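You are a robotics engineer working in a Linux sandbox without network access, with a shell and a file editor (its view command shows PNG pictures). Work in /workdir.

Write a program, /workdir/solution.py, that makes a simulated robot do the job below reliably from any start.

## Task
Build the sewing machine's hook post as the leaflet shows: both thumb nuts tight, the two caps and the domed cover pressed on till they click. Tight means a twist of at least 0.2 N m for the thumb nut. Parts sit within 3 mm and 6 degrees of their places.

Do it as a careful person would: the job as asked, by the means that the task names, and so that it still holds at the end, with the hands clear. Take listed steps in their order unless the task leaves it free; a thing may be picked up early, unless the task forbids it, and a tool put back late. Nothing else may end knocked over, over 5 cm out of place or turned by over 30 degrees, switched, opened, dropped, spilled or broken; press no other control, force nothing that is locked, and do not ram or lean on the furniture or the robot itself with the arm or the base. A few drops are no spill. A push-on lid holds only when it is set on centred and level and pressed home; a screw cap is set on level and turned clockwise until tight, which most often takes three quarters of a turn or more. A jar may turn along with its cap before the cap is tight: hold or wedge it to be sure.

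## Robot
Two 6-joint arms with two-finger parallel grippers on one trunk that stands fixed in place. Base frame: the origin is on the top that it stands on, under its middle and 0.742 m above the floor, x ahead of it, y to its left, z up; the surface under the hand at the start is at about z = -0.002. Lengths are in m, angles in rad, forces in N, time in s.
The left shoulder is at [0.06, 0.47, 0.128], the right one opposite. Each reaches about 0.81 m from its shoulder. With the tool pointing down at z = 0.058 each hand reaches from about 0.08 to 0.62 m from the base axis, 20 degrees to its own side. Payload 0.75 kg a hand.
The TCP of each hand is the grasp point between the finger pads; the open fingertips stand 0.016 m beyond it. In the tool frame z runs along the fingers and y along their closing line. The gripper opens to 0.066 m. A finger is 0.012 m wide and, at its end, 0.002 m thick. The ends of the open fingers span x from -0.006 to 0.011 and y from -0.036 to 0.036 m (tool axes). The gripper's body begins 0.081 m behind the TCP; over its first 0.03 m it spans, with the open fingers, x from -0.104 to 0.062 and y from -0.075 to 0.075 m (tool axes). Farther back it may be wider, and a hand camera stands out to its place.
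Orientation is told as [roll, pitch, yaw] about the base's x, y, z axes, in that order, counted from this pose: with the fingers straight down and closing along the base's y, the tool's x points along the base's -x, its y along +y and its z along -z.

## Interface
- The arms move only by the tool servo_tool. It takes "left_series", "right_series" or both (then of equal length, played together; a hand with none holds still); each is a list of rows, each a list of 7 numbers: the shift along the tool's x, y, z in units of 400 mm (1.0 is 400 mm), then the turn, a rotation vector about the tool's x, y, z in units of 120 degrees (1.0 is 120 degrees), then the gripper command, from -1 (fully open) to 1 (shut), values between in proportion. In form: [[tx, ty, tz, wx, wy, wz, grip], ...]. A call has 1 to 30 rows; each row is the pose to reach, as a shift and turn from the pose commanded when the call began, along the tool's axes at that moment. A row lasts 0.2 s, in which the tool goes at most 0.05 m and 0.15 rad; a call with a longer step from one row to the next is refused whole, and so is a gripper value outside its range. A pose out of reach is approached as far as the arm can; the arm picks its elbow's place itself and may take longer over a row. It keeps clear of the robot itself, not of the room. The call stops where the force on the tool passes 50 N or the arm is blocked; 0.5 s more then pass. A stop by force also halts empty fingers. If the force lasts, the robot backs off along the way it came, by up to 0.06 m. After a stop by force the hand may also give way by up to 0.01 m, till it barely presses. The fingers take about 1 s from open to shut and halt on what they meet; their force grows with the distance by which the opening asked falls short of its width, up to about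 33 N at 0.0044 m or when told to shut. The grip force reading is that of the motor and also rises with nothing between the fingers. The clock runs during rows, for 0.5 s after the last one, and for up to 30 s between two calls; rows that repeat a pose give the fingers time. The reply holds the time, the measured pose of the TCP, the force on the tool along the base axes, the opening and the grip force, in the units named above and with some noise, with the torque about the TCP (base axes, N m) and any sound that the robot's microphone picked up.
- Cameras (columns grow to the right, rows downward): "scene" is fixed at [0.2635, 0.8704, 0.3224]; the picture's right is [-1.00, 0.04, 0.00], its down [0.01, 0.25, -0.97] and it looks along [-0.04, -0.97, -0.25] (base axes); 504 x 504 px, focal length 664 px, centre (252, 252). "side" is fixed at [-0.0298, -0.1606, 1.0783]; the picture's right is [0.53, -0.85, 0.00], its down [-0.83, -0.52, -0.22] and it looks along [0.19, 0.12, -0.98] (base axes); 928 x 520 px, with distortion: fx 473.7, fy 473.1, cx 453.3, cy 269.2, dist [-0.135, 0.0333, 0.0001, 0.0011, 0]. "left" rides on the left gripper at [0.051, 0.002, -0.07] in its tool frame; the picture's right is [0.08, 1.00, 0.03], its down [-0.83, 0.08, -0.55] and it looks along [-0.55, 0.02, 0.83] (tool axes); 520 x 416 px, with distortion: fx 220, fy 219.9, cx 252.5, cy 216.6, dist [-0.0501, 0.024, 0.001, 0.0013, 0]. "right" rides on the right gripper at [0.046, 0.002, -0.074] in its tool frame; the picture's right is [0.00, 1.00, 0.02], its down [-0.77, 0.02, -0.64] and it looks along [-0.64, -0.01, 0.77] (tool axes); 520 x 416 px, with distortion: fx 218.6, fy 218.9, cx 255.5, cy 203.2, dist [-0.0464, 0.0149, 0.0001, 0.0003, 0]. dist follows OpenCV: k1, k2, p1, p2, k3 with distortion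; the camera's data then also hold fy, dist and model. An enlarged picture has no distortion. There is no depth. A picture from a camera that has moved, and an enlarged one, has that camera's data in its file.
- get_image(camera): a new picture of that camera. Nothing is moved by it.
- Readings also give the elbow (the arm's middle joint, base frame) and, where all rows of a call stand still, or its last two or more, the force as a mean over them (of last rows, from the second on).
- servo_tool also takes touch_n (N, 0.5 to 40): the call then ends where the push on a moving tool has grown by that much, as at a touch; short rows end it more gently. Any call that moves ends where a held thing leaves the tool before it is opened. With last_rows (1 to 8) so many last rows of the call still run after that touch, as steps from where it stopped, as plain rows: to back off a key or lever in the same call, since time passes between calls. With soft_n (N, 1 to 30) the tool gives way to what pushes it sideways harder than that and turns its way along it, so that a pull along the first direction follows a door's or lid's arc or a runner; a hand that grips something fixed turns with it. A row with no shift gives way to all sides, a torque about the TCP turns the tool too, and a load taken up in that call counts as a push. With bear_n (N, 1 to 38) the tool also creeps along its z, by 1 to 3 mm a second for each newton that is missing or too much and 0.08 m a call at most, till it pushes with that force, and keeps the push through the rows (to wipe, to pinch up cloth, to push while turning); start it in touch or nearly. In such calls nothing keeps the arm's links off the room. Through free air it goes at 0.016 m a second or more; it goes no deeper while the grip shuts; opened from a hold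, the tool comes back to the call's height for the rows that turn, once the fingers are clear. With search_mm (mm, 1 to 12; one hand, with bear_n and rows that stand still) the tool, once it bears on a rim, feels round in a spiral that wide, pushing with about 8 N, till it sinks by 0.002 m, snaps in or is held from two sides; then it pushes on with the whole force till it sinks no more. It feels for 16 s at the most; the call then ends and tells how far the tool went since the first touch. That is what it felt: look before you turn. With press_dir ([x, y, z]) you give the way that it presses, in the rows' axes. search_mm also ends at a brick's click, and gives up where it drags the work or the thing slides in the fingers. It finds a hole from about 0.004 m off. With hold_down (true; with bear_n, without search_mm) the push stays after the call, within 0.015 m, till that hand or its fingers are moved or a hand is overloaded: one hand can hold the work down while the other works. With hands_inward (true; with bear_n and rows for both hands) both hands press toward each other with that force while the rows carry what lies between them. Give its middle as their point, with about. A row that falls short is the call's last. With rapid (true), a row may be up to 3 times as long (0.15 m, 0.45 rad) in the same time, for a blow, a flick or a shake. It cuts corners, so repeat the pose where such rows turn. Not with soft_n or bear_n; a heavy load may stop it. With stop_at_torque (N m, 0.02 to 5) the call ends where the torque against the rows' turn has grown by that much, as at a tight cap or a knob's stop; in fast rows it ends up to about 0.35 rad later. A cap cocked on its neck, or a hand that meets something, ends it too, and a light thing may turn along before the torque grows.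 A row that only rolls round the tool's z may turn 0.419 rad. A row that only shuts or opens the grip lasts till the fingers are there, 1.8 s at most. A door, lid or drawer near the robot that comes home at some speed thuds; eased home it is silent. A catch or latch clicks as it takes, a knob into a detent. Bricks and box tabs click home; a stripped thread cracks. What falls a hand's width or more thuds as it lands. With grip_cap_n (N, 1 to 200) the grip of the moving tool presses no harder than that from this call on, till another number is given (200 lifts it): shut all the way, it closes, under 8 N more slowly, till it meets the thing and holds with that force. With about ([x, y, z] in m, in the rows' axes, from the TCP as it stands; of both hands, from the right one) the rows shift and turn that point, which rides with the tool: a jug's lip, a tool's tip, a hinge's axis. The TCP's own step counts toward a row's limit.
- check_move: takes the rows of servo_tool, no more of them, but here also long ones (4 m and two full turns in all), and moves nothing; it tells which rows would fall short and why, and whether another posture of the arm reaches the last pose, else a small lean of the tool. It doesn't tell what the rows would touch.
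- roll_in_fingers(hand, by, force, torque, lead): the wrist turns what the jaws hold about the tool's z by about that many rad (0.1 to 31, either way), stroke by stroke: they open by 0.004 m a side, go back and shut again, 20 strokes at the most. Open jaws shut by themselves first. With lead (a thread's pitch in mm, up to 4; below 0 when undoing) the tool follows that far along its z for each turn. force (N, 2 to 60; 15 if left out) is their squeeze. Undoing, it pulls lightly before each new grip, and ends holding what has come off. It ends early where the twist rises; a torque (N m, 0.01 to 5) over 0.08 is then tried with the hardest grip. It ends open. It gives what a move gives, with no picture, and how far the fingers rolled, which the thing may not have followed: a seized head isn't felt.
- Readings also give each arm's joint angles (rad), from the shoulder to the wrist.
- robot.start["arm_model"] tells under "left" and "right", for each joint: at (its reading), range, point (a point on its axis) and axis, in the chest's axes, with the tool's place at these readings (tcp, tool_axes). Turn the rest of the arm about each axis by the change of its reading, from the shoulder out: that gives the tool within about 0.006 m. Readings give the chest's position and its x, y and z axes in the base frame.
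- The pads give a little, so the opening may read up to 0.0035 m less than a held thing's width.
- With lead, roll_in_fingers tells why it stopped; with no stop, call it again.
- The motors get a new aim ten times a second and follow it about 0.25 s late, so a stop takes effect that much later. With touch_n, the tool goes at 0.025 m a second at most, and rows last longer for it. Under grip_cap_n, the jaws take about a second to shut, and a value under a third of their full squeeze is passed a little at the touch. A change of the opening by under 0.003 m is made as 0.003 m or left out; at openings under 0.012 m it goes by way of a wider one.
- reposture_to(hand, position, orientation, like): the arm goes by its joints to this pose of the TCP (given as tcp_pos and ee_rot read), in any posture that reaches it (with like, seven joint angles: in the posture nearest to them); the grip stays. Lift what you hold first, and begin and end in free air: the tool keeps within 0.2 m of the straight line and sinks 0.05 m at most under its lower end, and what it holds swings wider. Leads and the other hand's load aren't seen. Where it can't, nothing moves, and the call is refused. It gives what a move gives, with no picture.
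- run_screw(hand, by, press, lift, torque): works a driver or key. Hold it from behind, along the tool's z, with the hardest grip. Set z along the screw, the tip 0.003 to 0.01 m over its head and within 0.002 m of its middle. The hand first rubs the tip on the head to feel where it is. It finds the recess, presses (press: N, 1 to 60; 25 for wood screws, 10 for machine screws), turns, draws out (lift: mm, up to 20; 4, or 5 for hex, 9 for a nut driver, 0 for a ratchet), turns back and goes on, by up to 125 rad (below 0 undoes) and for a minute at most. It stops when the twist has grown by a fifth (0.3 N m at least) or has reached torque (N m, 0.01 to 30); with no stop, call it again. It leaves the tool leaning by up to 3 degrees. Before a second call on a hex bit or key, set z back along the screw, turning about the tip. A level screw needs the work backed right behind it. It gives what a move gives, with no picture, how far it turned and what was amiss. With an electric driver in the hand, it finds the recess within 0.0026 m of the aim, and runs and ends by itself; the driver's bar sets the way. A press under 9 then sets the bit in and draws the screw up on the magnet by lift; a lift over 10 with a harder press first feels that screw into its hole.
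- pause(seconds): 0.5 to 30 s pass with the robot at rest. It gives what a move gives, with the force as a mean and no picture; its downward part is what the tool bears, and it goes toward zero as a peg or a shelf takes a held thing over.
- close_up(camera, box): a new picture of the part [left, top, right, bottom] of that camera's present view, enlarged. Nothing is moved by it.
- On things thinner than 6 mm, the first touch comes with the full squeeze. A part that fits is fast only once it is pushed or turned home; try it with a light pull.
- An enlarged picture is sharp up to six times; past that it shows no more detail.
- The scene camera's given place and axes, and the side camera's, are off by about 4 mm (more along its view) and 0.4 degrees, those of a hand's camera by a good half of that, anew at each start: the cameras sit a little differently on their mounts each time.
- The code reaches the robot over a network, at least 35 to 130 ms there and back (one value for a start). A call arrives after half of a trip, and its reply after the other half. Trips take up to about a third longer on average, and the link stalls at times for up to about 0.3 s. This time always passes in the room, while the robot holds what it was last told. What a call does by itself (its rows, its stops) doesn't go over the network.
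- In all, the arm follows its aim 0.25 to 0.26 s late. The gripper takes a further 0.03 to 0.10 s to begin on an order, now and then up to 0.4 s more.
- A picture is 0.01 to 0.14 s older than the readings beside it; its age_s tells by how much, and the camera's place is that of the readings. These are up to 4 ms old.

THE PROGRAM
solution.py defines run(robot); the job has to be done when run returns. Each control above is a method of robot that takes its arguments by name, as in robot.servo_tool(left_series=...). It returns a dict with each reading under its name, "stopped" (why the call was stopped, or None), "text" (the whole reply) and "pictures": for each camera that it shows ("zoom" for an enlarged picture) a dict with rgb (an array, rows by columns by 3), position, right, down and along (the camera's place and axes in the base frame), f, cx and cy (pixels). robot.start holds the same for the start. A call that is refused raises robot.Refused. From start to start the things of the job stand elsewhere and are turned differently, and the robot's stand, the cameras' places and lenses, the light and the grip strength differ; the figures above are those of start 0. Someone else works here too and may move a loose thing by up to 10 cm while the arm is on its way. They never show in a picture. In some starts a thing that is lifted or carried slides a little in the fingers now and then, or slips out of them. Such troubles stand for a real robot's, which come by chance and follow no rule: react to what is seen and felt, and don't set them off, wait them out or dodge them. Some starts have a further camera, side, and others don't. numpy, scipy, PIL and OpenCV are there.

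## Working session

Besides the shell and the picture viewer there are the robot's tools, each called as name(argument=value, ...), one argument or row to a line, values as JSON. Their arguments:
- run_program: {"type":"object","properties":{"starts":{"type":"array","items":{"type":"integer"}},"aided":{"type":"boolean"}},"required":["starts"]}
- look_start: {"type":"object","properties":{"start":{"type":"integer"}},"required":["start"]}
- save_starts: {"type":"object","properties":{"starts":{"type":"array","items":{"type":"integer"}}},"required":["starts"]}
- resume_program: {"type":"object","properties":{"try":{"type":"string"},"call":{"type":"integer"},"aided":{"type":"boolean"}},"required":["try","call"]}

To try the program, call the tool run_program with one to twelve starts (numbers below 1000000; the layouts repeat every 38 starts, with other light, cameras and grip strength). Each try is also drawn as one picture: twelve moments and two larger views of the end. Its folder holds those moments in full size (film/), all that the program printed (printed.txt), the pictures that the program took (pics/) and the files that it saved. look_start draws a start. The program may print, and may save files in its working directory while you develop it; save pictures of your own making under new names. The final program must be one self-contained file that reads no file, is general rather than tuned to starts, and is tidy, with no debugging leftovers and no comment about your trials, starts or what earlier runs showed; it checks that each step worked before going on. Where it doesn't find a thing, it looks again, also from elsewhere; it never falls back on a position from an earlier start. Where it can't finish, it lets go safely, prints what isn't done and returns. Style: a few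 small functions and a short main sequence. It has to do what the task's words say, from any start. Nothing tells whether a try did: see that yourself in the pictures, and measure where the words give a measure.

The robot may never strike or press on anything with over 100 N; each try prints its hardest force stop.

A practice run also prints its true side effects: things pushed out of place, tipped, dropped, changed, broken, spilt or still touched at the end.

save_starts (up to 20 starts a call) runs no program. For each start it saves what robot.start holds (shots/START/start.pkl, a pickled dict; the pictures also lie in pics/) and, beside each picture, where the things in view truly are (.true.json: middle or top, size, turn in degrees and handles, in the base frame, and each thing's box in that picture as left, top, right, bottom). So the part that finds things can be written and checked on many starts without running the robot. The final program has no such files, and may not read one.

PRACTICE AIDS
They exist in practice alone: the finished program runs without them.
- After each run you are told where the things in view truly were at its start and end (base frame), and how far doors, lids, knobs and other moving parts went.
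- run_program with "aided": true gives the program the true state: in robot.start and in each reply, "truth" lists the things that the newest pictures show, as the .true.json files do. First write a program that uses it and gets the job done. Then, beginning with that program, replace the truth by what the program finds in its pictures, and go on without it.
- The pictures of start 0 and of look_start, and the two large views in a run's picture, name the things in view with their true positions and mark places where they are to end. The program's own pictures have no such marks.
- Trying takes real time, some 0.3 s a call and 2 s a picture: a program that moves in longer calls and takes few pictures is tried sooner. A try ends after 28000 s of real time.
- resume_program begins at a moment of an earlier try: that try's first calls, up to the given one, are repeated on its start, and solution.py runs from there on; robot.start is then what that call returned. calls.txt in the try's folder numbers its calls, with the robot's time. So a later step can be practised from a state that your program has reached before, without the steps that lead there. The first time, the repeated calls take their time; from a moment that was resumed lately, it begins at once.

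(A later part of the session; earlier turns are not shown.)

```bash
cd /workdir; ls dev dev/src runs; wc -l dev/src/*.py dev/m_build.py
```

```text
dev:
build.py
data.py
dims.py
ed.py
lg
lib0.py
m_build.py
m_collect.py
m_fric.py
montage.py
off.py
parts_m.py
plot.py
src
stitch.py
t_base.py
t_cal.py
t_cal2.py
t_cal3.py
t_dims.py
t_fing.py
t_grip.py
t_top.py
truth.py

dev/src:
a_head.py
b_shape.py
c_parts.py
d_vision.py
dbg.py
e_arm.py
f_bench.py
g_plan.py
h_work.py

runs:
003_start0
004_start2
004_start4
004_start6
004_start8
005_start6
006_start6
007_start6
008_start4
008_start6
009_start10
009_start18
009_start36
010_start18
010_start36
011_start18
012_start18
012_start36
012_start4
013_start18
   74 dev/src/a_head.py
  120 dev/src/b_shape.py
   62 dev/src/c_parts.py
  172 dev/src/d_vision.py
   58 dev/src/dbg.py
  166 dev/src/e_arm.py
  227 dev/src/f_bench.py
  115 dev/src/g_plan.py
  109 dev/src/h_work.py
   25 dev/m_build.py
 1128 total
```

```bash
cd /workdir; cat dev/src/a_head.py dev/src/b_shape.py dev/src/c_parts.py
```

```text
"""Builds the sewing machine's hook post with two arms and their hand cameras."""
import itertools
from dataclasses import dataclass
import pickle, time, traceback  #D

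import cv2
import numpy as np
from numpy.linalg import inv, norm
from scipy.optimize import least_squares
from scipy.spatial import ConvexHull
from scipy.spatial.transform import Rotation

MM, DEG = 1e-3, np.pi / 180
X, Y, Z = np.eye(3)
DOWN = np.diag([-1.0, 1, -1])


class Trouble(Exception):
    """A step did not work out."""


# ---------------------------------------------------------------- poses

def pose(place=(0, 0, 0), turn=(0, 0, 0)):
    """A 4 x 4 pose from a place and a rotation vector or matrix."""
    turn, result = np.asarray(turn, float), np.eye(4)
    result[:3, :3] = turn if turn.ndim == 2 else cv2.Rodrigues(turn)[0]
    result[:3, 3] = place
    return result


def carry(by, points):
    """Points moved by one pose, or by each of a stack of poses."""
    points = np.asarray(points, float)
    shift = by[..., :3, 3] if points.ndim == 1 else by[..., None, :3, 3]
    return points @ np.swapaxes(by[..., :3, :3], -1, -2) + shift


def gap(a, b):
    """The shift and the rotation vector that lead from pose b to pose a."""
    return np.r_[a[:3, 3] - b[:3, 3], Rotation.from_matrix(a[:3, :3] @ b[:3, :3].T).as_rotvec()]


def nudge(start, step):
    """A pose shifted and turned about its own origin; the reverse of gap."""
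    return pose(start[:3, 3] + step[:3], pose(turn=step[3:])[:3, :3] @ start[:3, :3])


def raised(start, height):
    return pose(Z * height) @ start


def between(a, b, pace):
    """Poses that lead straight from a to b, a row apart."""
    step = gap(b, a)
    count = int(max(norm(step[:3]) / pace, norm(step[3:]) / 0.14)) + 1
    return [nudge(a, step * (k + 1) / count) for k in range(count)]


def unit(v):
    return v / np.maximum(norm(v, axis=-1, keepdims=True), 1e-12)


def swing(a, b):
    """The shortest rotation vector that takes direction a to direction b."""
    axis = np.cross(a, b)
    return unit(axis) * np.arctan2(norm(axis), a @ b)


def spread(shift_mm, turn_deg):
    """Six standard deviations of a pose."""
    return np.r_[np.broadcast_to(shift_mm, 3) * MM, np.broadcast_to(turn_deg, 3) * DEG]


# ---------------------------------------------------------------- shapes

class Shape:
    """Short pieces of edge (middle, run, the two faces' normals) and signed convex solids."""

    def __init__(self, edges, solids):
        self.edges, self.solids = edges, solids

    def __add__(self, other):
        return Shape(np.concatenate([self.edges, other.edges]), self.solids + other.solids)

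    def moved(self, by=np.eye(4), scale=1.0):
        edges = self.edges * np.array([scale, scale, 1, 1])[:, None] @ by[:3, :3].T
        edges[:, 0] += by[:3, 3]
        back = inv(by)
        return Shape(edges, [(sign, planes * [1, 1, 1, scale] @ back, carry(by, corners * scale))
                             for sign, planes, corners in self.solids])

    def at(self, *places):
        copies = [self.moved(pose(np.array(p) * MM)) for p in places]
        return sum(copies[1:], copies[0])

    def blank(self):
        """The same bulk with no edges to look for."""
        return Shape(self.edges[:0], self.solids)

    @property
    def corners(self):
        return np.concatenate([corners for _, _, corners in self.solids])

    def balls(self):
        """Small balls spread over the edges."""
        points = self.edges[:, 0]
        first = np.unique(np.floor(points / (10 * MM)), axis=0, return_index=True)[1]
        return np.c_[points[first], np.full(len(first), MM)]

    def distance(self, points, far):
        """At least how far each point is from the shape, up to far."""
        result, corners = np.full(len(points), far), self.corners
        near = np.flatnonzero(((points > corners.min(0) - far) & (points < corners.max(0) + far)).all(1))
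        for sign, planes, _ in self.solids:
            if sign > 0 and len(near):
                result[near] = np.minimum(result[near], (planes[:, :3] @ points[near].T + planes[:, 3:]).max(0))
        return result

    def facing(self, eye):
        """Which edges show from the eye as an outline or a crease, if nothing hides them."""
        middle, _, one, two = self.edges.transpose(1, 0, 2)
        sight = eye[..., None, :] - middle
        a, b = (sight * one).sum(-1) > 0, (sight * two).sum(-1) > 0
        return (a != b) | (a & ((one * two).sum(-1) < 0.8))

    def thickness(self, points, eye):
        """How much material lies between each point and the eye."""
        total, length = np.zeros(len(points)), norm(eye - points, axis=1)
        rays = (points - eye) / length[:, None]
        for sign, planes, corners in self.solids:
            middle = corners.mean(0)
            reach = ((middle - eye) ** 2).sum() - ((corners - middle) ** 2).sum(1).max()
            near = np.flatnonzero((rays @ (middle - eye)) ** 2 > reach)
            rate = rays[near] @ planes[:, :3].T + 1e-12
            meet = -(planes[:, :3] @ eye + planes[:, 3]) / rate
            enter = np.where(rate < 0, meet, 0).max(1, initial=0)
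            leave = np.minimum(np.where(rate > 0, meet, 9).min(1), length[near])
            total[near] += sign * np.maximum(leave - enter, 0)
        return total


def loft(rings):
    """A skin over rings of corners (mm) that run up the outside and down the inside."""
    rings = np.array(rings, float) * MM
    ahead = np.roll(rings, -1, 1)
    faces = unit(np.cross(ahead[:-1] - rings[1:], ahead[1:] - rings[:-1]))
    heights, lid = rings[:, 0, 2], np.broadcast_to(Z, rings[:1].shape)
    skin = np.concatenate([lid if heights[0] == heights.max() else -lid, faces,
                           -lid if heights[-1] == heights[0] else lid])
    lines = np.concatenate([np.stack([rings, ahead, skin[:-1], skin[1:]], 2),
                            np.stack([rings[:-1], rings[1:], faces, np.roll(faces, 1, 1)], 2)])
    edges = []
    for a, b, one, two in lines.reshape(-1, 4, 3):
        count = int(norm(b - a) / (2.7 * MM)) + 1 if one @ two < 0.99999 else 0
        count = COUNTS(count)  #D
        edges += [[a + (b - a) * (k + 0.5) / count, (b - a) / count, one, two] for k in range(count)]
    solids = [hull(np.concatenate([low, high]), np.sign(high[0, 2] - low[0, 2]))
              for low, high in zip(rings, rings[1:]) if abs(high[0, 2] - low[0, 2]) > 0.2 * MM]
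    return Shape(np.array(edges), solids)


COUNTS = lambda c: c  #D
def hull(corners, sign=1):
    return sign, np.unique(ConvexHull(corners).equations.round(7), axis=0), corners


def lathe(*profile, sides=48):
    """A turned shape from (radius, height) pairs."""
    angles = np.arange(sides) * 2 * np.pi / sides
    return loft([[(-r * np.sin(a), r * np.cos(a), z) for a in angles] for r, z in profile])


def block(*levels, cut=0.0):
    """A box-like shape from (half length, half width, height) levels, its corners cut."""
    def ring(x, y, z):
        half = [(x, cut - y), (x, y - cut), (x - cut, y), (cut - x, y)] if cut else [(x, -y), (x, y)]
        return [(s * u, s * v, z) for s in (1, -1) for u, v in half]
    return loft([ring(*level) for level in levels])


def mark(flat):
    """A painted outline on an upward face."""
    flat.edges[:, 2:] = 0.8 * Z
    return flat


def seam(radius, height):
    """A line around a turned part."""
    ring = lathe((radius, height))
    ring.edges[:, 2:] = 0.8 * unit(ring.edges[:, :1] * [1, 1, 0])
    return ring


# ---------------------------------------------------------------- the parts (mm, at nominal size)

def shaft(length):
    return lathe((3, 0), (4.9, 2), (4.9, 24), (13.3, 24), (13.3, 34), (4.9, 34), (4.9, length - 2), (3, length), sides=32)


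HUB = mark(lathe((2.9, 3), sides=16))
PLATE = (block((135, 45, 0), (135, 45, 7)).blank() + block((108, 38, 7), (108, 38, 29), cut=8)
         + (lathe((9, 29), (8.2, 28.3)).blank() + lathe((8.2, 28.3), (8.2, 10))).at((19, 0, 0), (-19, 0, 0))
         + lathe((3, 29), (3, 47.5), (2, 49.1), sides=24).at((82, 0, 0), (-82, 0, 0))
         + lathe((5.32, 7), (5.32, 11.1), sides=6).at(*itertools.product((122, -122), (28, -28), [0]))
         + mark(block((16.52, 3.74, 29))).at((28.44, -31.71, 0)))

SHAPES = {
    "plate": PLATE,
    "bush": lathe((7.1, 0), (7.95, 0.8), (7.95, 18), (11.5, 18), (11.5, 26.5), (11, 27), (6.2, 27), (5.15, 26), (5.15, 0)),
    "long shaft": shaft(154.5),
    "short shaft": shaft(136),
    "column": block((39, 21, 0), (39, 21, 115), (35.2, 17.2, 114.4), (35.2, 17.2, 0))
    + (block((29, 21, 0), (29, 21, 7.4)).at((68, 0, 0), (-68, 0, 0))
       + lathe((3.45, 7.4), (3.45, 0), sides=24).at((82, 0, 0), (-82, 0, 0))),
    "nut": lathe((9, 0), (9, 13), (13.3, 13), (13.3, 25), (3.3, 25), (3.3, 0)),
    "head plate": block((34.8, 16.8, 0), (34.8, 16.8, 6)).blank() + block((40, 21, 6), (40, 21, 16), cut=2)
    + block((13, 18, 16), (13, 18, 30), (4.5, 14.6, 30), (3.5, 13.6, 29), (3.5, 13.6, 19)).at((-22, 0, 0))
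    + lathe((16.3, 16), (16.3, 20), (12.2, 20), (11.4, 19.2), (11.4, 16), (5.6, 16), (5.6, 0)).at((19, 0, 0)),
    "bearing": lathe((11, 0), (11, 6.5), (10.5, 7), (6.05, 7), (5.25, 6.1), (5.25, 0))
    + mark(lathe((9.3, 7))) + mark(lathe((7.1, 7))),
    "hook": lathe((16, 0), (16, 15.6), (15.6, 16), (13.85, 16), (13.05, 15.2), (13.05, 11))
    + lathe((2.7, 11), (2.7, 26), (1.7, 27), sides=24) + seam(16, 11),
    "bobbin": lathe((12.5, 0), (12.5, 1.1), (11.9, 1.1), (11.9, 9.9), (12.5, 9.9), (12.4, 11), (3.4, 11), (3.4, 0)),
    "bobbin cap": lathe((13.5, 0), (13.5, 8)) + lathe((13.4, 8), (4, 9), sides=16).blank(),
    "wheel": lathe((12.7, -3), (12.7, 3)) + HUB + HUB.moved(pose(turn=X * np.pi)),
    "needle cap": block((13, 18, 0), (13, 18, 14.4), (3.95, 14, 14.4), (3.95, 14, 0))
    + mark(lathe((1.25, 14.4), sides=12)).at((8.5, 0, 0), (-8.5, 0, 0)),
    "dome": lathe((20.8, 0), (20.8, 40.1), (19, 45.5), (15.3, 49), (9.1, 51.5), (0.1, 52.5),
                  (0.1, 40), (17.1, 40), (17.1, 1.2), (18.35, 0)) + seam(20.8, 40.1),
    "shaft block": block((75, 30, 0), (75, 30, 30)),
    "wheel block": block((30, 25, 0), (30, 25, 14), (3.8, 14, 14), (3.8, 14, 6)),
}

LEAFLET = loft([[(200, 0, 0), (200, 183, 0), (-200, 183, 0), (-200, 0, 0)],
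                [(200, 178, 252), (200, 183, 252), (-200, 183, 252), (-200, 178, 252)]])
TRUNK = (block((163, 111, -15), (163, 111, 1)).at((0, 470, 0), (0, -470, 0))
         + block((100, 100, 0), (100, 100, 21), cut=55).at((60, 470, 0), (60, -470, 0))
         + lathe((72, 0), (72, 85), (55, 150), sides=12).at((60, 470, 0), (60, -470, 0))
         + block((70, 55, 0), (70, 55, 72)).at((-70, 470, 0), (-70, -470, 0))
         + lathe((57, -15), (57, 60), (45, 105), sides=16)
         + lathe((25, 80), (25, 800), sides=8).moved(pose([0.025, 0, 0], -20 * DEG * Y))).blank()
FINGERTIP = loft([[(15.4, 2.7, -20), (15.4, 16.4, -20), (-14.7, 19.5, -20), (-14.7, 3.3, -20)],
                  [(8, 0, 16), (8, 1.3, 16), (-2, 1.3, 16), (-2, 0, 16)]])
FINGERTIP.edges = FINGERTIP.edges[FINGERTIP.edges[:, 0, 2] > -15 * MM]
FINGER = loft([[(28, 5, -55), (28, 28, -55), (-29, 28, -55), (-29, 5, -55)],
               [(28, 4, -40), (28, 27, -40), (-24, 27, -40), (-24, 4, -40)],
               [(18.5, 3, -30), (18.5, 24, -30), (-20, 24, -30), (-20, 3, -30)],
               [(8.7, -0.5, 16.5), (8.7, 2, 16.5), (-2.7, 2, 16.5), (-2.7, -0.5, 16.5)]]).blank()


def both_fingers(finger, opening):
    one = finger.moved(pose(Y * opening / 2))
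    return one + one.moved(np.diag([1.0, -1, 1, 1]))
```

```bash
cd /workdir; cat dev/src/d_vision.py dev/src/e_arm.py
```

```text
# ---------------------------------------------------------------- seeing

class View:
    """An undistorted picture, the pose of its camera, and what stands in its way."""

    def __init__(self, picture, camera, screens=()):
        self.rgb, self.f, self.camera = picture["rgb"], picture["f"], camera
        self.centre = np.array([picture["cx"], picture["cy"]]) - 0.5
        self.size = np.array(self.rgb.shape[1::-1])
        self.screens = [s.moved(inv(camera)) for s in screens]
        self.tone = cv2.GaussianBlur(self.rgb.astype(np.float32), (0, 0), 0.6)
        self.maps = {}

    @property
    def eye(self):
        return self.camera[:3, 3]

    def project(self, points):
        local = (points - self.eye) @ self.camera[:3, :3]
        return local[..., :2] / np.maximum(local[..., 2:], MM) * self.f + self.centre

    def hit(self, pixel, point, normal=Z):
        """Where a pixel's ray meets the plane through a point."""
        ray = self.camera[:3, :3] @ np.r_[(pixel - self.centre) / self.f, 1]
        return self.eye + ray * ((point - self.eye) @ normal) / (ray @ normal)

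    def inside(self, pixels, margin=3):
        return ((pixels > margin) & (pixels < self.size - 1 - margin)).all(-1)

    def shows(self, points, shapes):
        """Which points lie in the picture and are hidden by none of the shapes."""
        seen = self.inside(self.project(points))
        for screen in self.screens:
            seen[seen] = screen.thickness(carry(inv(self.camera), points[seen]), np.zeros(3)) < 0.5 * MM
        for shape in shapes:
            seen[seen] = shape.thickness(points[seen], self.eye) < 0.5 * MM
        return seen

    def visible(self, shape, others=()):
        seen = shape.facing(self.eye)
        seen[seen] = self.shows(shape.edges[seen, 0], [shape, *others])
        return seen

    def strokes(self, middle, run):
        """Pixel, direction and length in the picture of pieces of edge."""
        step = self.project(middle + run / 2) - self.project(middle - run / 2)
        return self.project(middle), unit(step), norm(step, axis=-1)

    def crossings(self, pixels, along, reach):
        """Offsets and strengths of the picture's edges across each stroke."""
        steps = np.arange(-reach - 2, reach + 3)
        line = pixels[:, None] + steps[:, None] * (along[:, None, ::-1] * [-1, 1])
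        left, middle, right = (cv2.remap(self.tone, (line + k * along[:, None]).astype(np.float32), None,
                                         cv2.INTER_LINEAR, borderMode=cv2.BORDER_REPLICATE) for k in (-2, 0, 2))
        mean = (left + middle + right) / 3
        slope = norm(mean[:, 2:] - mean[:, :-2], axis=2) / 2
        askew = norm(right - left, axis=2)[:, 2:-2] / 4
        before, here, after = slope[:, :-2], slope[:, 1:-1], slope[:, 2:]
        peak = (here >= before) & (here > after)
        offset = steps[2:-2] + peak * (after - before) / np.maximum(4 * here - 2 * before - 2 * after, 1e-6)
        faint = FAINT * (mean[:, 2:-2].mean(2) + 20)
        return offset, peak * here ** 2 / (here ** 2 + faint + 4 * askew ** 2)


FAINT = 0.06


@dataclass
class Match:
    pose: np.ndarray
    quality: float
    information: np.ndarray
    length: float


def fit(views, shape, start, doubt, others=(), blur=6.0):
    """Refine a shape's pose until its edges lie on those of the pictures.

    doubt holds the start pose's standard deviations along and about the shape's own axes.
    """
    now, prior = start, np.diag(np.asarray(doubt, float) ** -2)
    widths = np.geomspace(blur, 0.8, max(2, int(np.log2(blur) * 1.5) + 1))
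    for stage, width in enumerate(widths):
        if stage in (0, len(widths) // 2):
            placed = shape.moved(now)
            chosen = [(v, shape.edges[v.visible(placed, others)]) for v in views]
        probes = [Probe(v, edges, now, int(3 * width) + 2) for v, edges in chosen if len(edges) > 5]
        if not probes:
            return Match(start, 0.0, np.zeros((6, 6)), 0.0)
        for _ in range(4):
            slopes, misses, weights, lengths = map(np.concatenate, zip(*(p.pull(now, width) for p in probes)))
            pulls = slopes.T * weights * np.minimum(lengths, 12) / 12 / width ** 2
            information = pulls @ slopes
            step = np.linalg.solve(information + prior, pulls @ misses + prior @ gap(inv(now) @ start, np.eye(4)))
            now = now @ pose(step[:3], step[3:])
    return Match(now, weights @ lengths / lengths.sum(), information, lengths.sum())


class Probe:
    """The edges that one picture offers near those of a shape."""

    def __init__(self, view, edges, start, reach):
        self.view, self.points = view, edges[:, 0]
        self.pixels, along, self.lengths = view.strokes(carry(start, self.points), edges[:, 1] @ start[:3, :3].T)
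        self.across = along[:, ::-1] * [-1, 1]
        self.offsets, self.strengths = view.crossings(self.pixels, along, reach)

    def pull(self, now, width):
        """For each piece of edge: its slope against the pose, its miss, its weight and its length."""
        view, rows = self.view, np.arange(len(self.points))
        relative = inv(view.camera) @ now
        local = carry(relative, self.points)
        depth = np.maximum(local[:, 2:], MM)
        flat = local[:, :2] / depth
        misses = self.offsets - ((flat * view.f + view.centre - self.pixels) * self.across).sum(1)[:, None]
        weights = self.strengths * np.exp(-0.5 * (misses / (1.3 * width)) ** 2)
        best = weights.argmax(1)
        slope = np.c_[self.across, -(self.across * flat).sum(1)] * view.f / depth @ relative[:3, :3]
        return np.c_[slope, np.cross(self.points, slope)], misses[rows, best], weights[rows, best], self.lengths


def camera_pose(picture):
    axes = np.column_stack([picture[k] for k in ("right", "down", "along")])
    return pose(picture["position"], Rotation.from_matrix(axes).as_matrix())


def overlay(view, shapes, others=(), k=1):  #D
    im = np.ascontiguousarray((255 * (view.rgb[..., ::-1] / 255.) ** 0.7).astype(np.uint8))  #D
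    im = cv2.resize(im, None, fx=k, fy=k, interpolation=cv2.INTER_CUBIC)  #D
    for i, s in enumerate(shapes):  #D
        e = s.edges[view.visible(s, [o for o in [*shapes, *others] if o is not s])]  #D
        for a, b in zip(view.project(e[:, 0] - e[:, 1] * .2), view.project(e[:, 0] + e[:, 1] * .2)):  #D
            cv2.line(im, tuple((((a + .5) * k - .5) * 16).astype(int)), tuple((((b + .5) * k - .5) * 16).astype(int)), [(0, 0, 255), (255, 0, 255), (0, 255, 255), (255, 128, 0)][i % 4], 1, cv2.LINE_AA, 4)  #D
    return im  #D


def edge_map(view, slack):
    """How well each of eight directions matches an edge, on a grid that is slack pixels wide."""
    if slack not in view.maps:
        small = cv2.resize(view.tone, None, fx=1 / slack, fy=1 / slack, interpolation=cv2.INTER_AREA)
        dx, dy = (cv2.Sobel(small, -1, *order) / 8 for order in ((1, 0), (0, 1)))
        energy = [((dy * np.cos(a) - dx * np.sin(a)) ** 2).sum(2) for a in np.arange(8, dtype=np.float32) * np.pi / 8]
        faint = 3 * FAINT * (small.mean(2) + 20)
        view.maps[slack] = np.array([cv2.GaussianBlur(e / (e + faint + 6 * energy[k - 4]), (0, 0), 0.6)
                                     for k, e in enumerate(energy)])
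    return view.maps[slack]


def sweep(view, shape, guesses, reach, slack, others=(), plane=Z, keep=3):
    """Slide each guessed pose by up to reach pixels along a plane; the best (score, pose) pairs."""
    maps, span = edge_map(view, slack), int(np.ceil(reach / slack))
    maps = np.pad(maps, ((0, 0), (2 * span + 1,) * 2, (2 * span + 1,) * 2), constant_values=0.15)
    windows = np.lib.stride_tricks.sliding_window_view(maps, (2 * span + 1,) * 2, (1, 2))
    results, middle = [], shape.edges[:, 0].mean(0)
    for guess in guesses:
        eye = carry(inv(guess), view.eye)
        edges = shape.edges[shape.facing(eye)]
        lengths = norm(np.cross(edges[:, 1], unit(eye - middle)), axis=1).cumsum()
        edges = edges[np.searchsorted(lengths, np.linspace(0, lengths[-1], 200, endpoint=False))]
        edges = edges[shape.thickness(edges[:, 0], eye) < 0.5 * MM]
        for other in others:
            edges = edges[other.thickness(carry(guess, edges[:, 0]), view.eye) < 0.5 * MM]
        pixels, along, _ = view.strokes(carry(guess, edges[:, 0]), edges[:, 1] @ guess[:3, :3].T)
        direction = np.rint(np.arctan2(along[:, 1], along[:, 0]) * 8 / np.pi).astype(int) % 8
        u, v = np.clip((pixels + 0.5) // slack + span + 1, 0, np.array(windows.shape[2:0:-1]) - 1).astype(int).T
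        scores = windows[direction, v, u].sum(0) / (len(u) + 3)
        shift = (np.array(np.unravel_index(scores.argmax(), scores.shape))[::-1] - span) * slack
        old = carry(guess, middle)
        results.append((scores.max(), pose(view.hit(view.project(old) + shift, old, plane) - old) @ guess))
    return sorted(results, key=lambda r: -r[0])[:keep]


# ---------------------------------------------------------------- one arm

WIDE = 66 * MM
ROW_UNITS = np.repeat([0.4, 120 * DEG], 3)
FINGER_BALLS = np.array([(x, y, z, r) for xs, y, z, r in [
    ((-3.5, 1.5, 6.5), 1.7, 14.3, 1.7), ((-3, 7), 3, 9, 3), ((-2, 7), 6, 0, 5), ((-5, 8), 10, -12, 7),
    ((-9, 9), 13, -27, 9), ((-17, 0, 17), 16, -46, 11), ((-9, 9), 17, -65, 11)] for x in xs]) * MM
HAND_BALLS = np.array([(x, y, -83, 11) for x in (-9, 9) for y in range(-66, 67, 22)]
                      + [(x, y, -96, 6) for x in (-26, 26) for y in (-50, -25, 0, 25, 50)]
                      + [(51, 0, -82, 14), (-93, 0, -113, 25), (-66, 0, -120, 22), (-10, 0, -120, 28),
                         (0, 0, -160, 34), (0, 0, -200, 34)]) * MM


def turns(axis, angles):
    return Rotation.from_rotvec(np.reshape(angles, (-1, 1)) * axis).as_matrix().reshape(*np.shape(angles), 3, 3)


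class Arm:
    """An arm and its camera. Poses are true ones; the errors of the readings are kept apart."""

    def __init__(self, robot, side):
        self.robot, self.side, self.clicks = robot, side, 0
        model, used = robot.start["arm_model"][side], [0, 1, 3, 4, 5, 6]
        points = np.array([model["point"][k] for k in (1, 3, 5)] + [model["tcp"]]) + robot.start["chest position"]
        self.shoulder, self.links = points[0], norm(np.diff(points, axis=0), axis=1)
        self.note(robot.start)
        zero = (self.solve(self.read) - np.array(model["at"])[used]) * [0, 1, 1, 0, 1, 0]
        self.limits = np.array(model["range"])[used].T + zero + [[0.12], [-0.12]]
        self.limits[0, [2, 4]] = 0.42, 0.25
        self.lens = robot.start["pictures"][side]
        self.given_mount = self.mount = inv(self.read) @ camera_pose(self.lens)
        self.errors, self.fix = np.zeros((5, 6)), np.eye(4)
        self.jaws, self.load, self.grasp = WIDE, None, None

    def chain(self, joints):
        """Hand poses, elbows and wrists for joint angles."""
        q = np.moveaxis(joints, -1, 0)
        upper = turns(Z, q[0]) @ turns(Y, q[1])
        fore = upper @ turns(Y, q[2])
        hand = np.broadcast_to(np.eye(4), (*q.shape[1:], 4, 4)).copy()
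        hand[..., :3, :3] = fore @ turns(X, q[3]) @ turns(Y, q[4]) @ turns(X, q[5]) @ turns(Y, np.pi / 2)
        elbow = self.shoulder + upper[..., 0] * self.links[0]
        wrist = elbow + fore[..., 0] * self.links[1]
        hand[..., :3, 3] = wrist + hand[..., :3, 2] * self.links[2]
        return hand, elbow, wrist

    def solve(self, hand):
        """Joint angles for hand poses, elbow up."""
        a, b, c = self.links
        x, y, z = np.moveaxis(hand[..., :3, 3] - hand[..., :3, 2] * c - self.shoulder, -1, 0)
        bend = np.arccos(np.clip((x * x + y * y + z * z - a * a - b * b) / (2 * a * b), -1, 1))
        pitch = -np.arctan2(z, np.hypot(x, y)) - np.arctan2(b * np.sin(bend), a + b * np.cos(bend))
        m = turns(Y, -pitch - bend) @ turns(Z, -np.arctan2(y, x)) @ hand[..., :3, :3] @ turns(Y, -np.pi / 2)
        return np.stack([np.arctan2(y, x), pitch, bend, np.arctan2(m[..., 1, 0], -m[..., 2, 0]),
                         np.arccos(np.clip(m[..., 0, 0], -1, 1)), np.arctan2(m[..., 0, 1], m[..., 0, 2])], -1)

    def ease(self, joints):
        """How far (rad) the joints are from their limits."""
        return np.minimum(joints - self.limits[0], self.limits[1] - joints).min(-1)

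    def error(self, q):
        return sum(e * term for e, term in zip(self.errors, (1, np.sin(q), np.cos(q), np.sin(2 * q), np.cos(2 * q))))

    def true(self, read):
        q = self.solve(read)
        return self.fix @ self.chain(q + self.error(q))[0]

    def as_read(self, hand):
        q = self.solve(inv(self.fix) @ hand)
        return self.chain(q - self.error(q - self.error(q)))[0]

    @property
    def hand(self):
        return self.true(self.read)

    @property
    def opening(self):
        return self.reply[self.side + "_width"]

    @property
    def force(self):
        return np.array(self.reply.get(self.side + "_mean force", self.reply[self.side + "_force"]))

    def balls(self, joints, opening, load=None):
        """Centres and radii of balls that fill the fingers, the hand, the load and the forearm."""
        finger = FINGER_BALLS + [0, opening / 2, 0, 0]
        local = np.concatenate([np.c_[finger, finger * [1, -1, 1, 1]].reshape(-1, 4), HAND_BALLS] + ([load.balls()] if load else []))
        hand, elbow, wrist = self.chain(joints)
        forearm = np.moveaxis(np.linspace(elbow, wrist, 6, endpoint=False), 0, -2)
        return np.concatenate([carry(hand, local[:, :3]), forearm], -2), np.r_[local[:, 3], [40 * MM] * 6]

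    def bulk(self):
        """The arm as an obstacle."""
        hand, elbow, wrist = self.chain(self.solve(self.hand))
        cube = np.array(list(itertools.product((-1, 1), repeat=3))) * 35 * MM
        outline = carry(hand, np.array([(x, y * s, z) for s in (-1, 1) for x, y, z in [
            (0, 38, 16), (28, 60, -45), (-28, 60, -45), (65, 10, -80), (20, 75, -85), (-20, 75, -85),
            (-115, 22, -95), (-115, 22, -135), (35, 35, -220), (-35, 35, -220)]]) * MM)
        links = [np.r_[self.shoulder + cube, elbow + cube], np.r_[elbow + cube, wrist + cube], outline]
        return Shape(np.zeros((0, 4, 3)), [hull(corners) for corners in links])

    def note(self, reply):
        self.reply = reply
        self.clicks += "click" in reply["text"]
        turn = Rotation.from_euler("xyz", reply[self.side + "_ee_rot"]).as_matrix() @ DOWN
        self.read = pose(reply[self.side + "_tcp_pos"], turn)

    def send(self, poses, hold=0, **options):
        """Lead the hand through the poses; False if the robot stopped short."""
        poses = list(self.as_read(np.array(poses)))
        poses[1:] = [p for a, b in zip(poses, poses[1:]) for p in between(a, b, 45 * MM)]
        while poses:
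            poses[:1] = between(self.read, poses[0], 45 * MM)
            steps = (gap(inv(self.read) @ p, np.eye(4)) / ROW_UNITS for p in poses[:30 - hold])
            rows = [[*map(float, step), float(np.clip(1 - 2 * self.jaws / WIDE, -1, 1))]
                    for step in itertools.takewhile(lambda s: norm(s[:3]) < 1 and norm(s[3:]) < 1, steps)]
            poses = poses[len(rows):]
            rows += rows[-1:] * (0 if poses else hold)
            self.note(self.robot.servo_tool(**{self.side + "_series": rows}, **options))
            DBG.call(self, len(rows), options)  #D
            if self.reply["stopped"] or "out of reach" in self.reply["text"]:
                return False
        return True

    def slide(self, goal, pace=20 * MM, **options):
        """Go straight to a pose, by about so much a row, starting and ending softly."""
        start = self.hand
        shares = np.sin(np.linspace(0, np.pi / 2, len(between(start, goal, pace)) * 3 // 2 + 4)[1:]) ** 2
        return self.send([nudge(start, gap(goal, start) * share) for share in shares], **options)

    def settle(self, goal, slack, point=np.zeros(3), below=2.5 * MM):
        """Come down on a pose, making up for the joints' friction until a point of the hand is within slack."""
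        at = pose(point)
        for attempt in range(12):
            miss = gap(goal @ at, self.hand @ at)
            DBG.log('  settle', miss * 1e3, self.force) if slack < MM else 0  #D
            if norm(miss[:2]) < slack * (1 + attempt / 10) and -slack < miss[2] < below and norm(miss[3:]) < 20 * slack:
                return
            miss[:2] *= 0.8 if attempt else 1
            miss[2] = miss[2] * (miss[2] > below) if miss[2] > 0 else min(0.8 * miss[2], miss[2] + 2 * MM)
            if not self.slide(nudge(self.hand @ at, miss) @ inv(at), 6 * MM):
                raise Trouble("the hand was stopped short")

    def set_jaws(self, opening, **options):
        self.jaws = opening
        self.send([self.hand], **options)

    def look(self, points=None, margin=12.0):
        """An enlarged picture of the points, or of all that the camera sees."""
        size = np.array(self.lens["rgb"].shape[1::-1])
        low, high = np.zeros(2), size
        if points is not None:
            local = carry(inv(self.hand @ self.mount), points)
            flat = local[:, :2] / np.maximum(local[:, 2:], MM)
            square = np.minimum((flat ** 2).sum(1, keepdims=True), 2.5)
            bent = flat * (1 + self.lens["dist"][0] * square + self.lens["dist"][1] * square ** 2)
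            pixels = bent * self.lens["f"] + [self.lens["cx"], self.lens["cy"]]
            low, high = np.clip(pixels.min(0) - margin, 0, size), np.clip(pixels.max(0) + margin, 0, size)
        half = size * np.clip(((high - low) / size).max(), 1 / 6, 1) / 2
        middle = np.clip((low + high) / 2, half, size - half)
        box = [int(round(v)) for v in (*(middle - half), *(middle + half))]
        picture = self.robot.close_up(camera=self.side, box=box)["pictures"]["zoom"]
        self.read = camera_pose(picture) @ inv(self.given_mount)
        return View(picture, self.hand @ self.mount, [both_fingers(FINGER, self.opening).moved(self.hand)])
```

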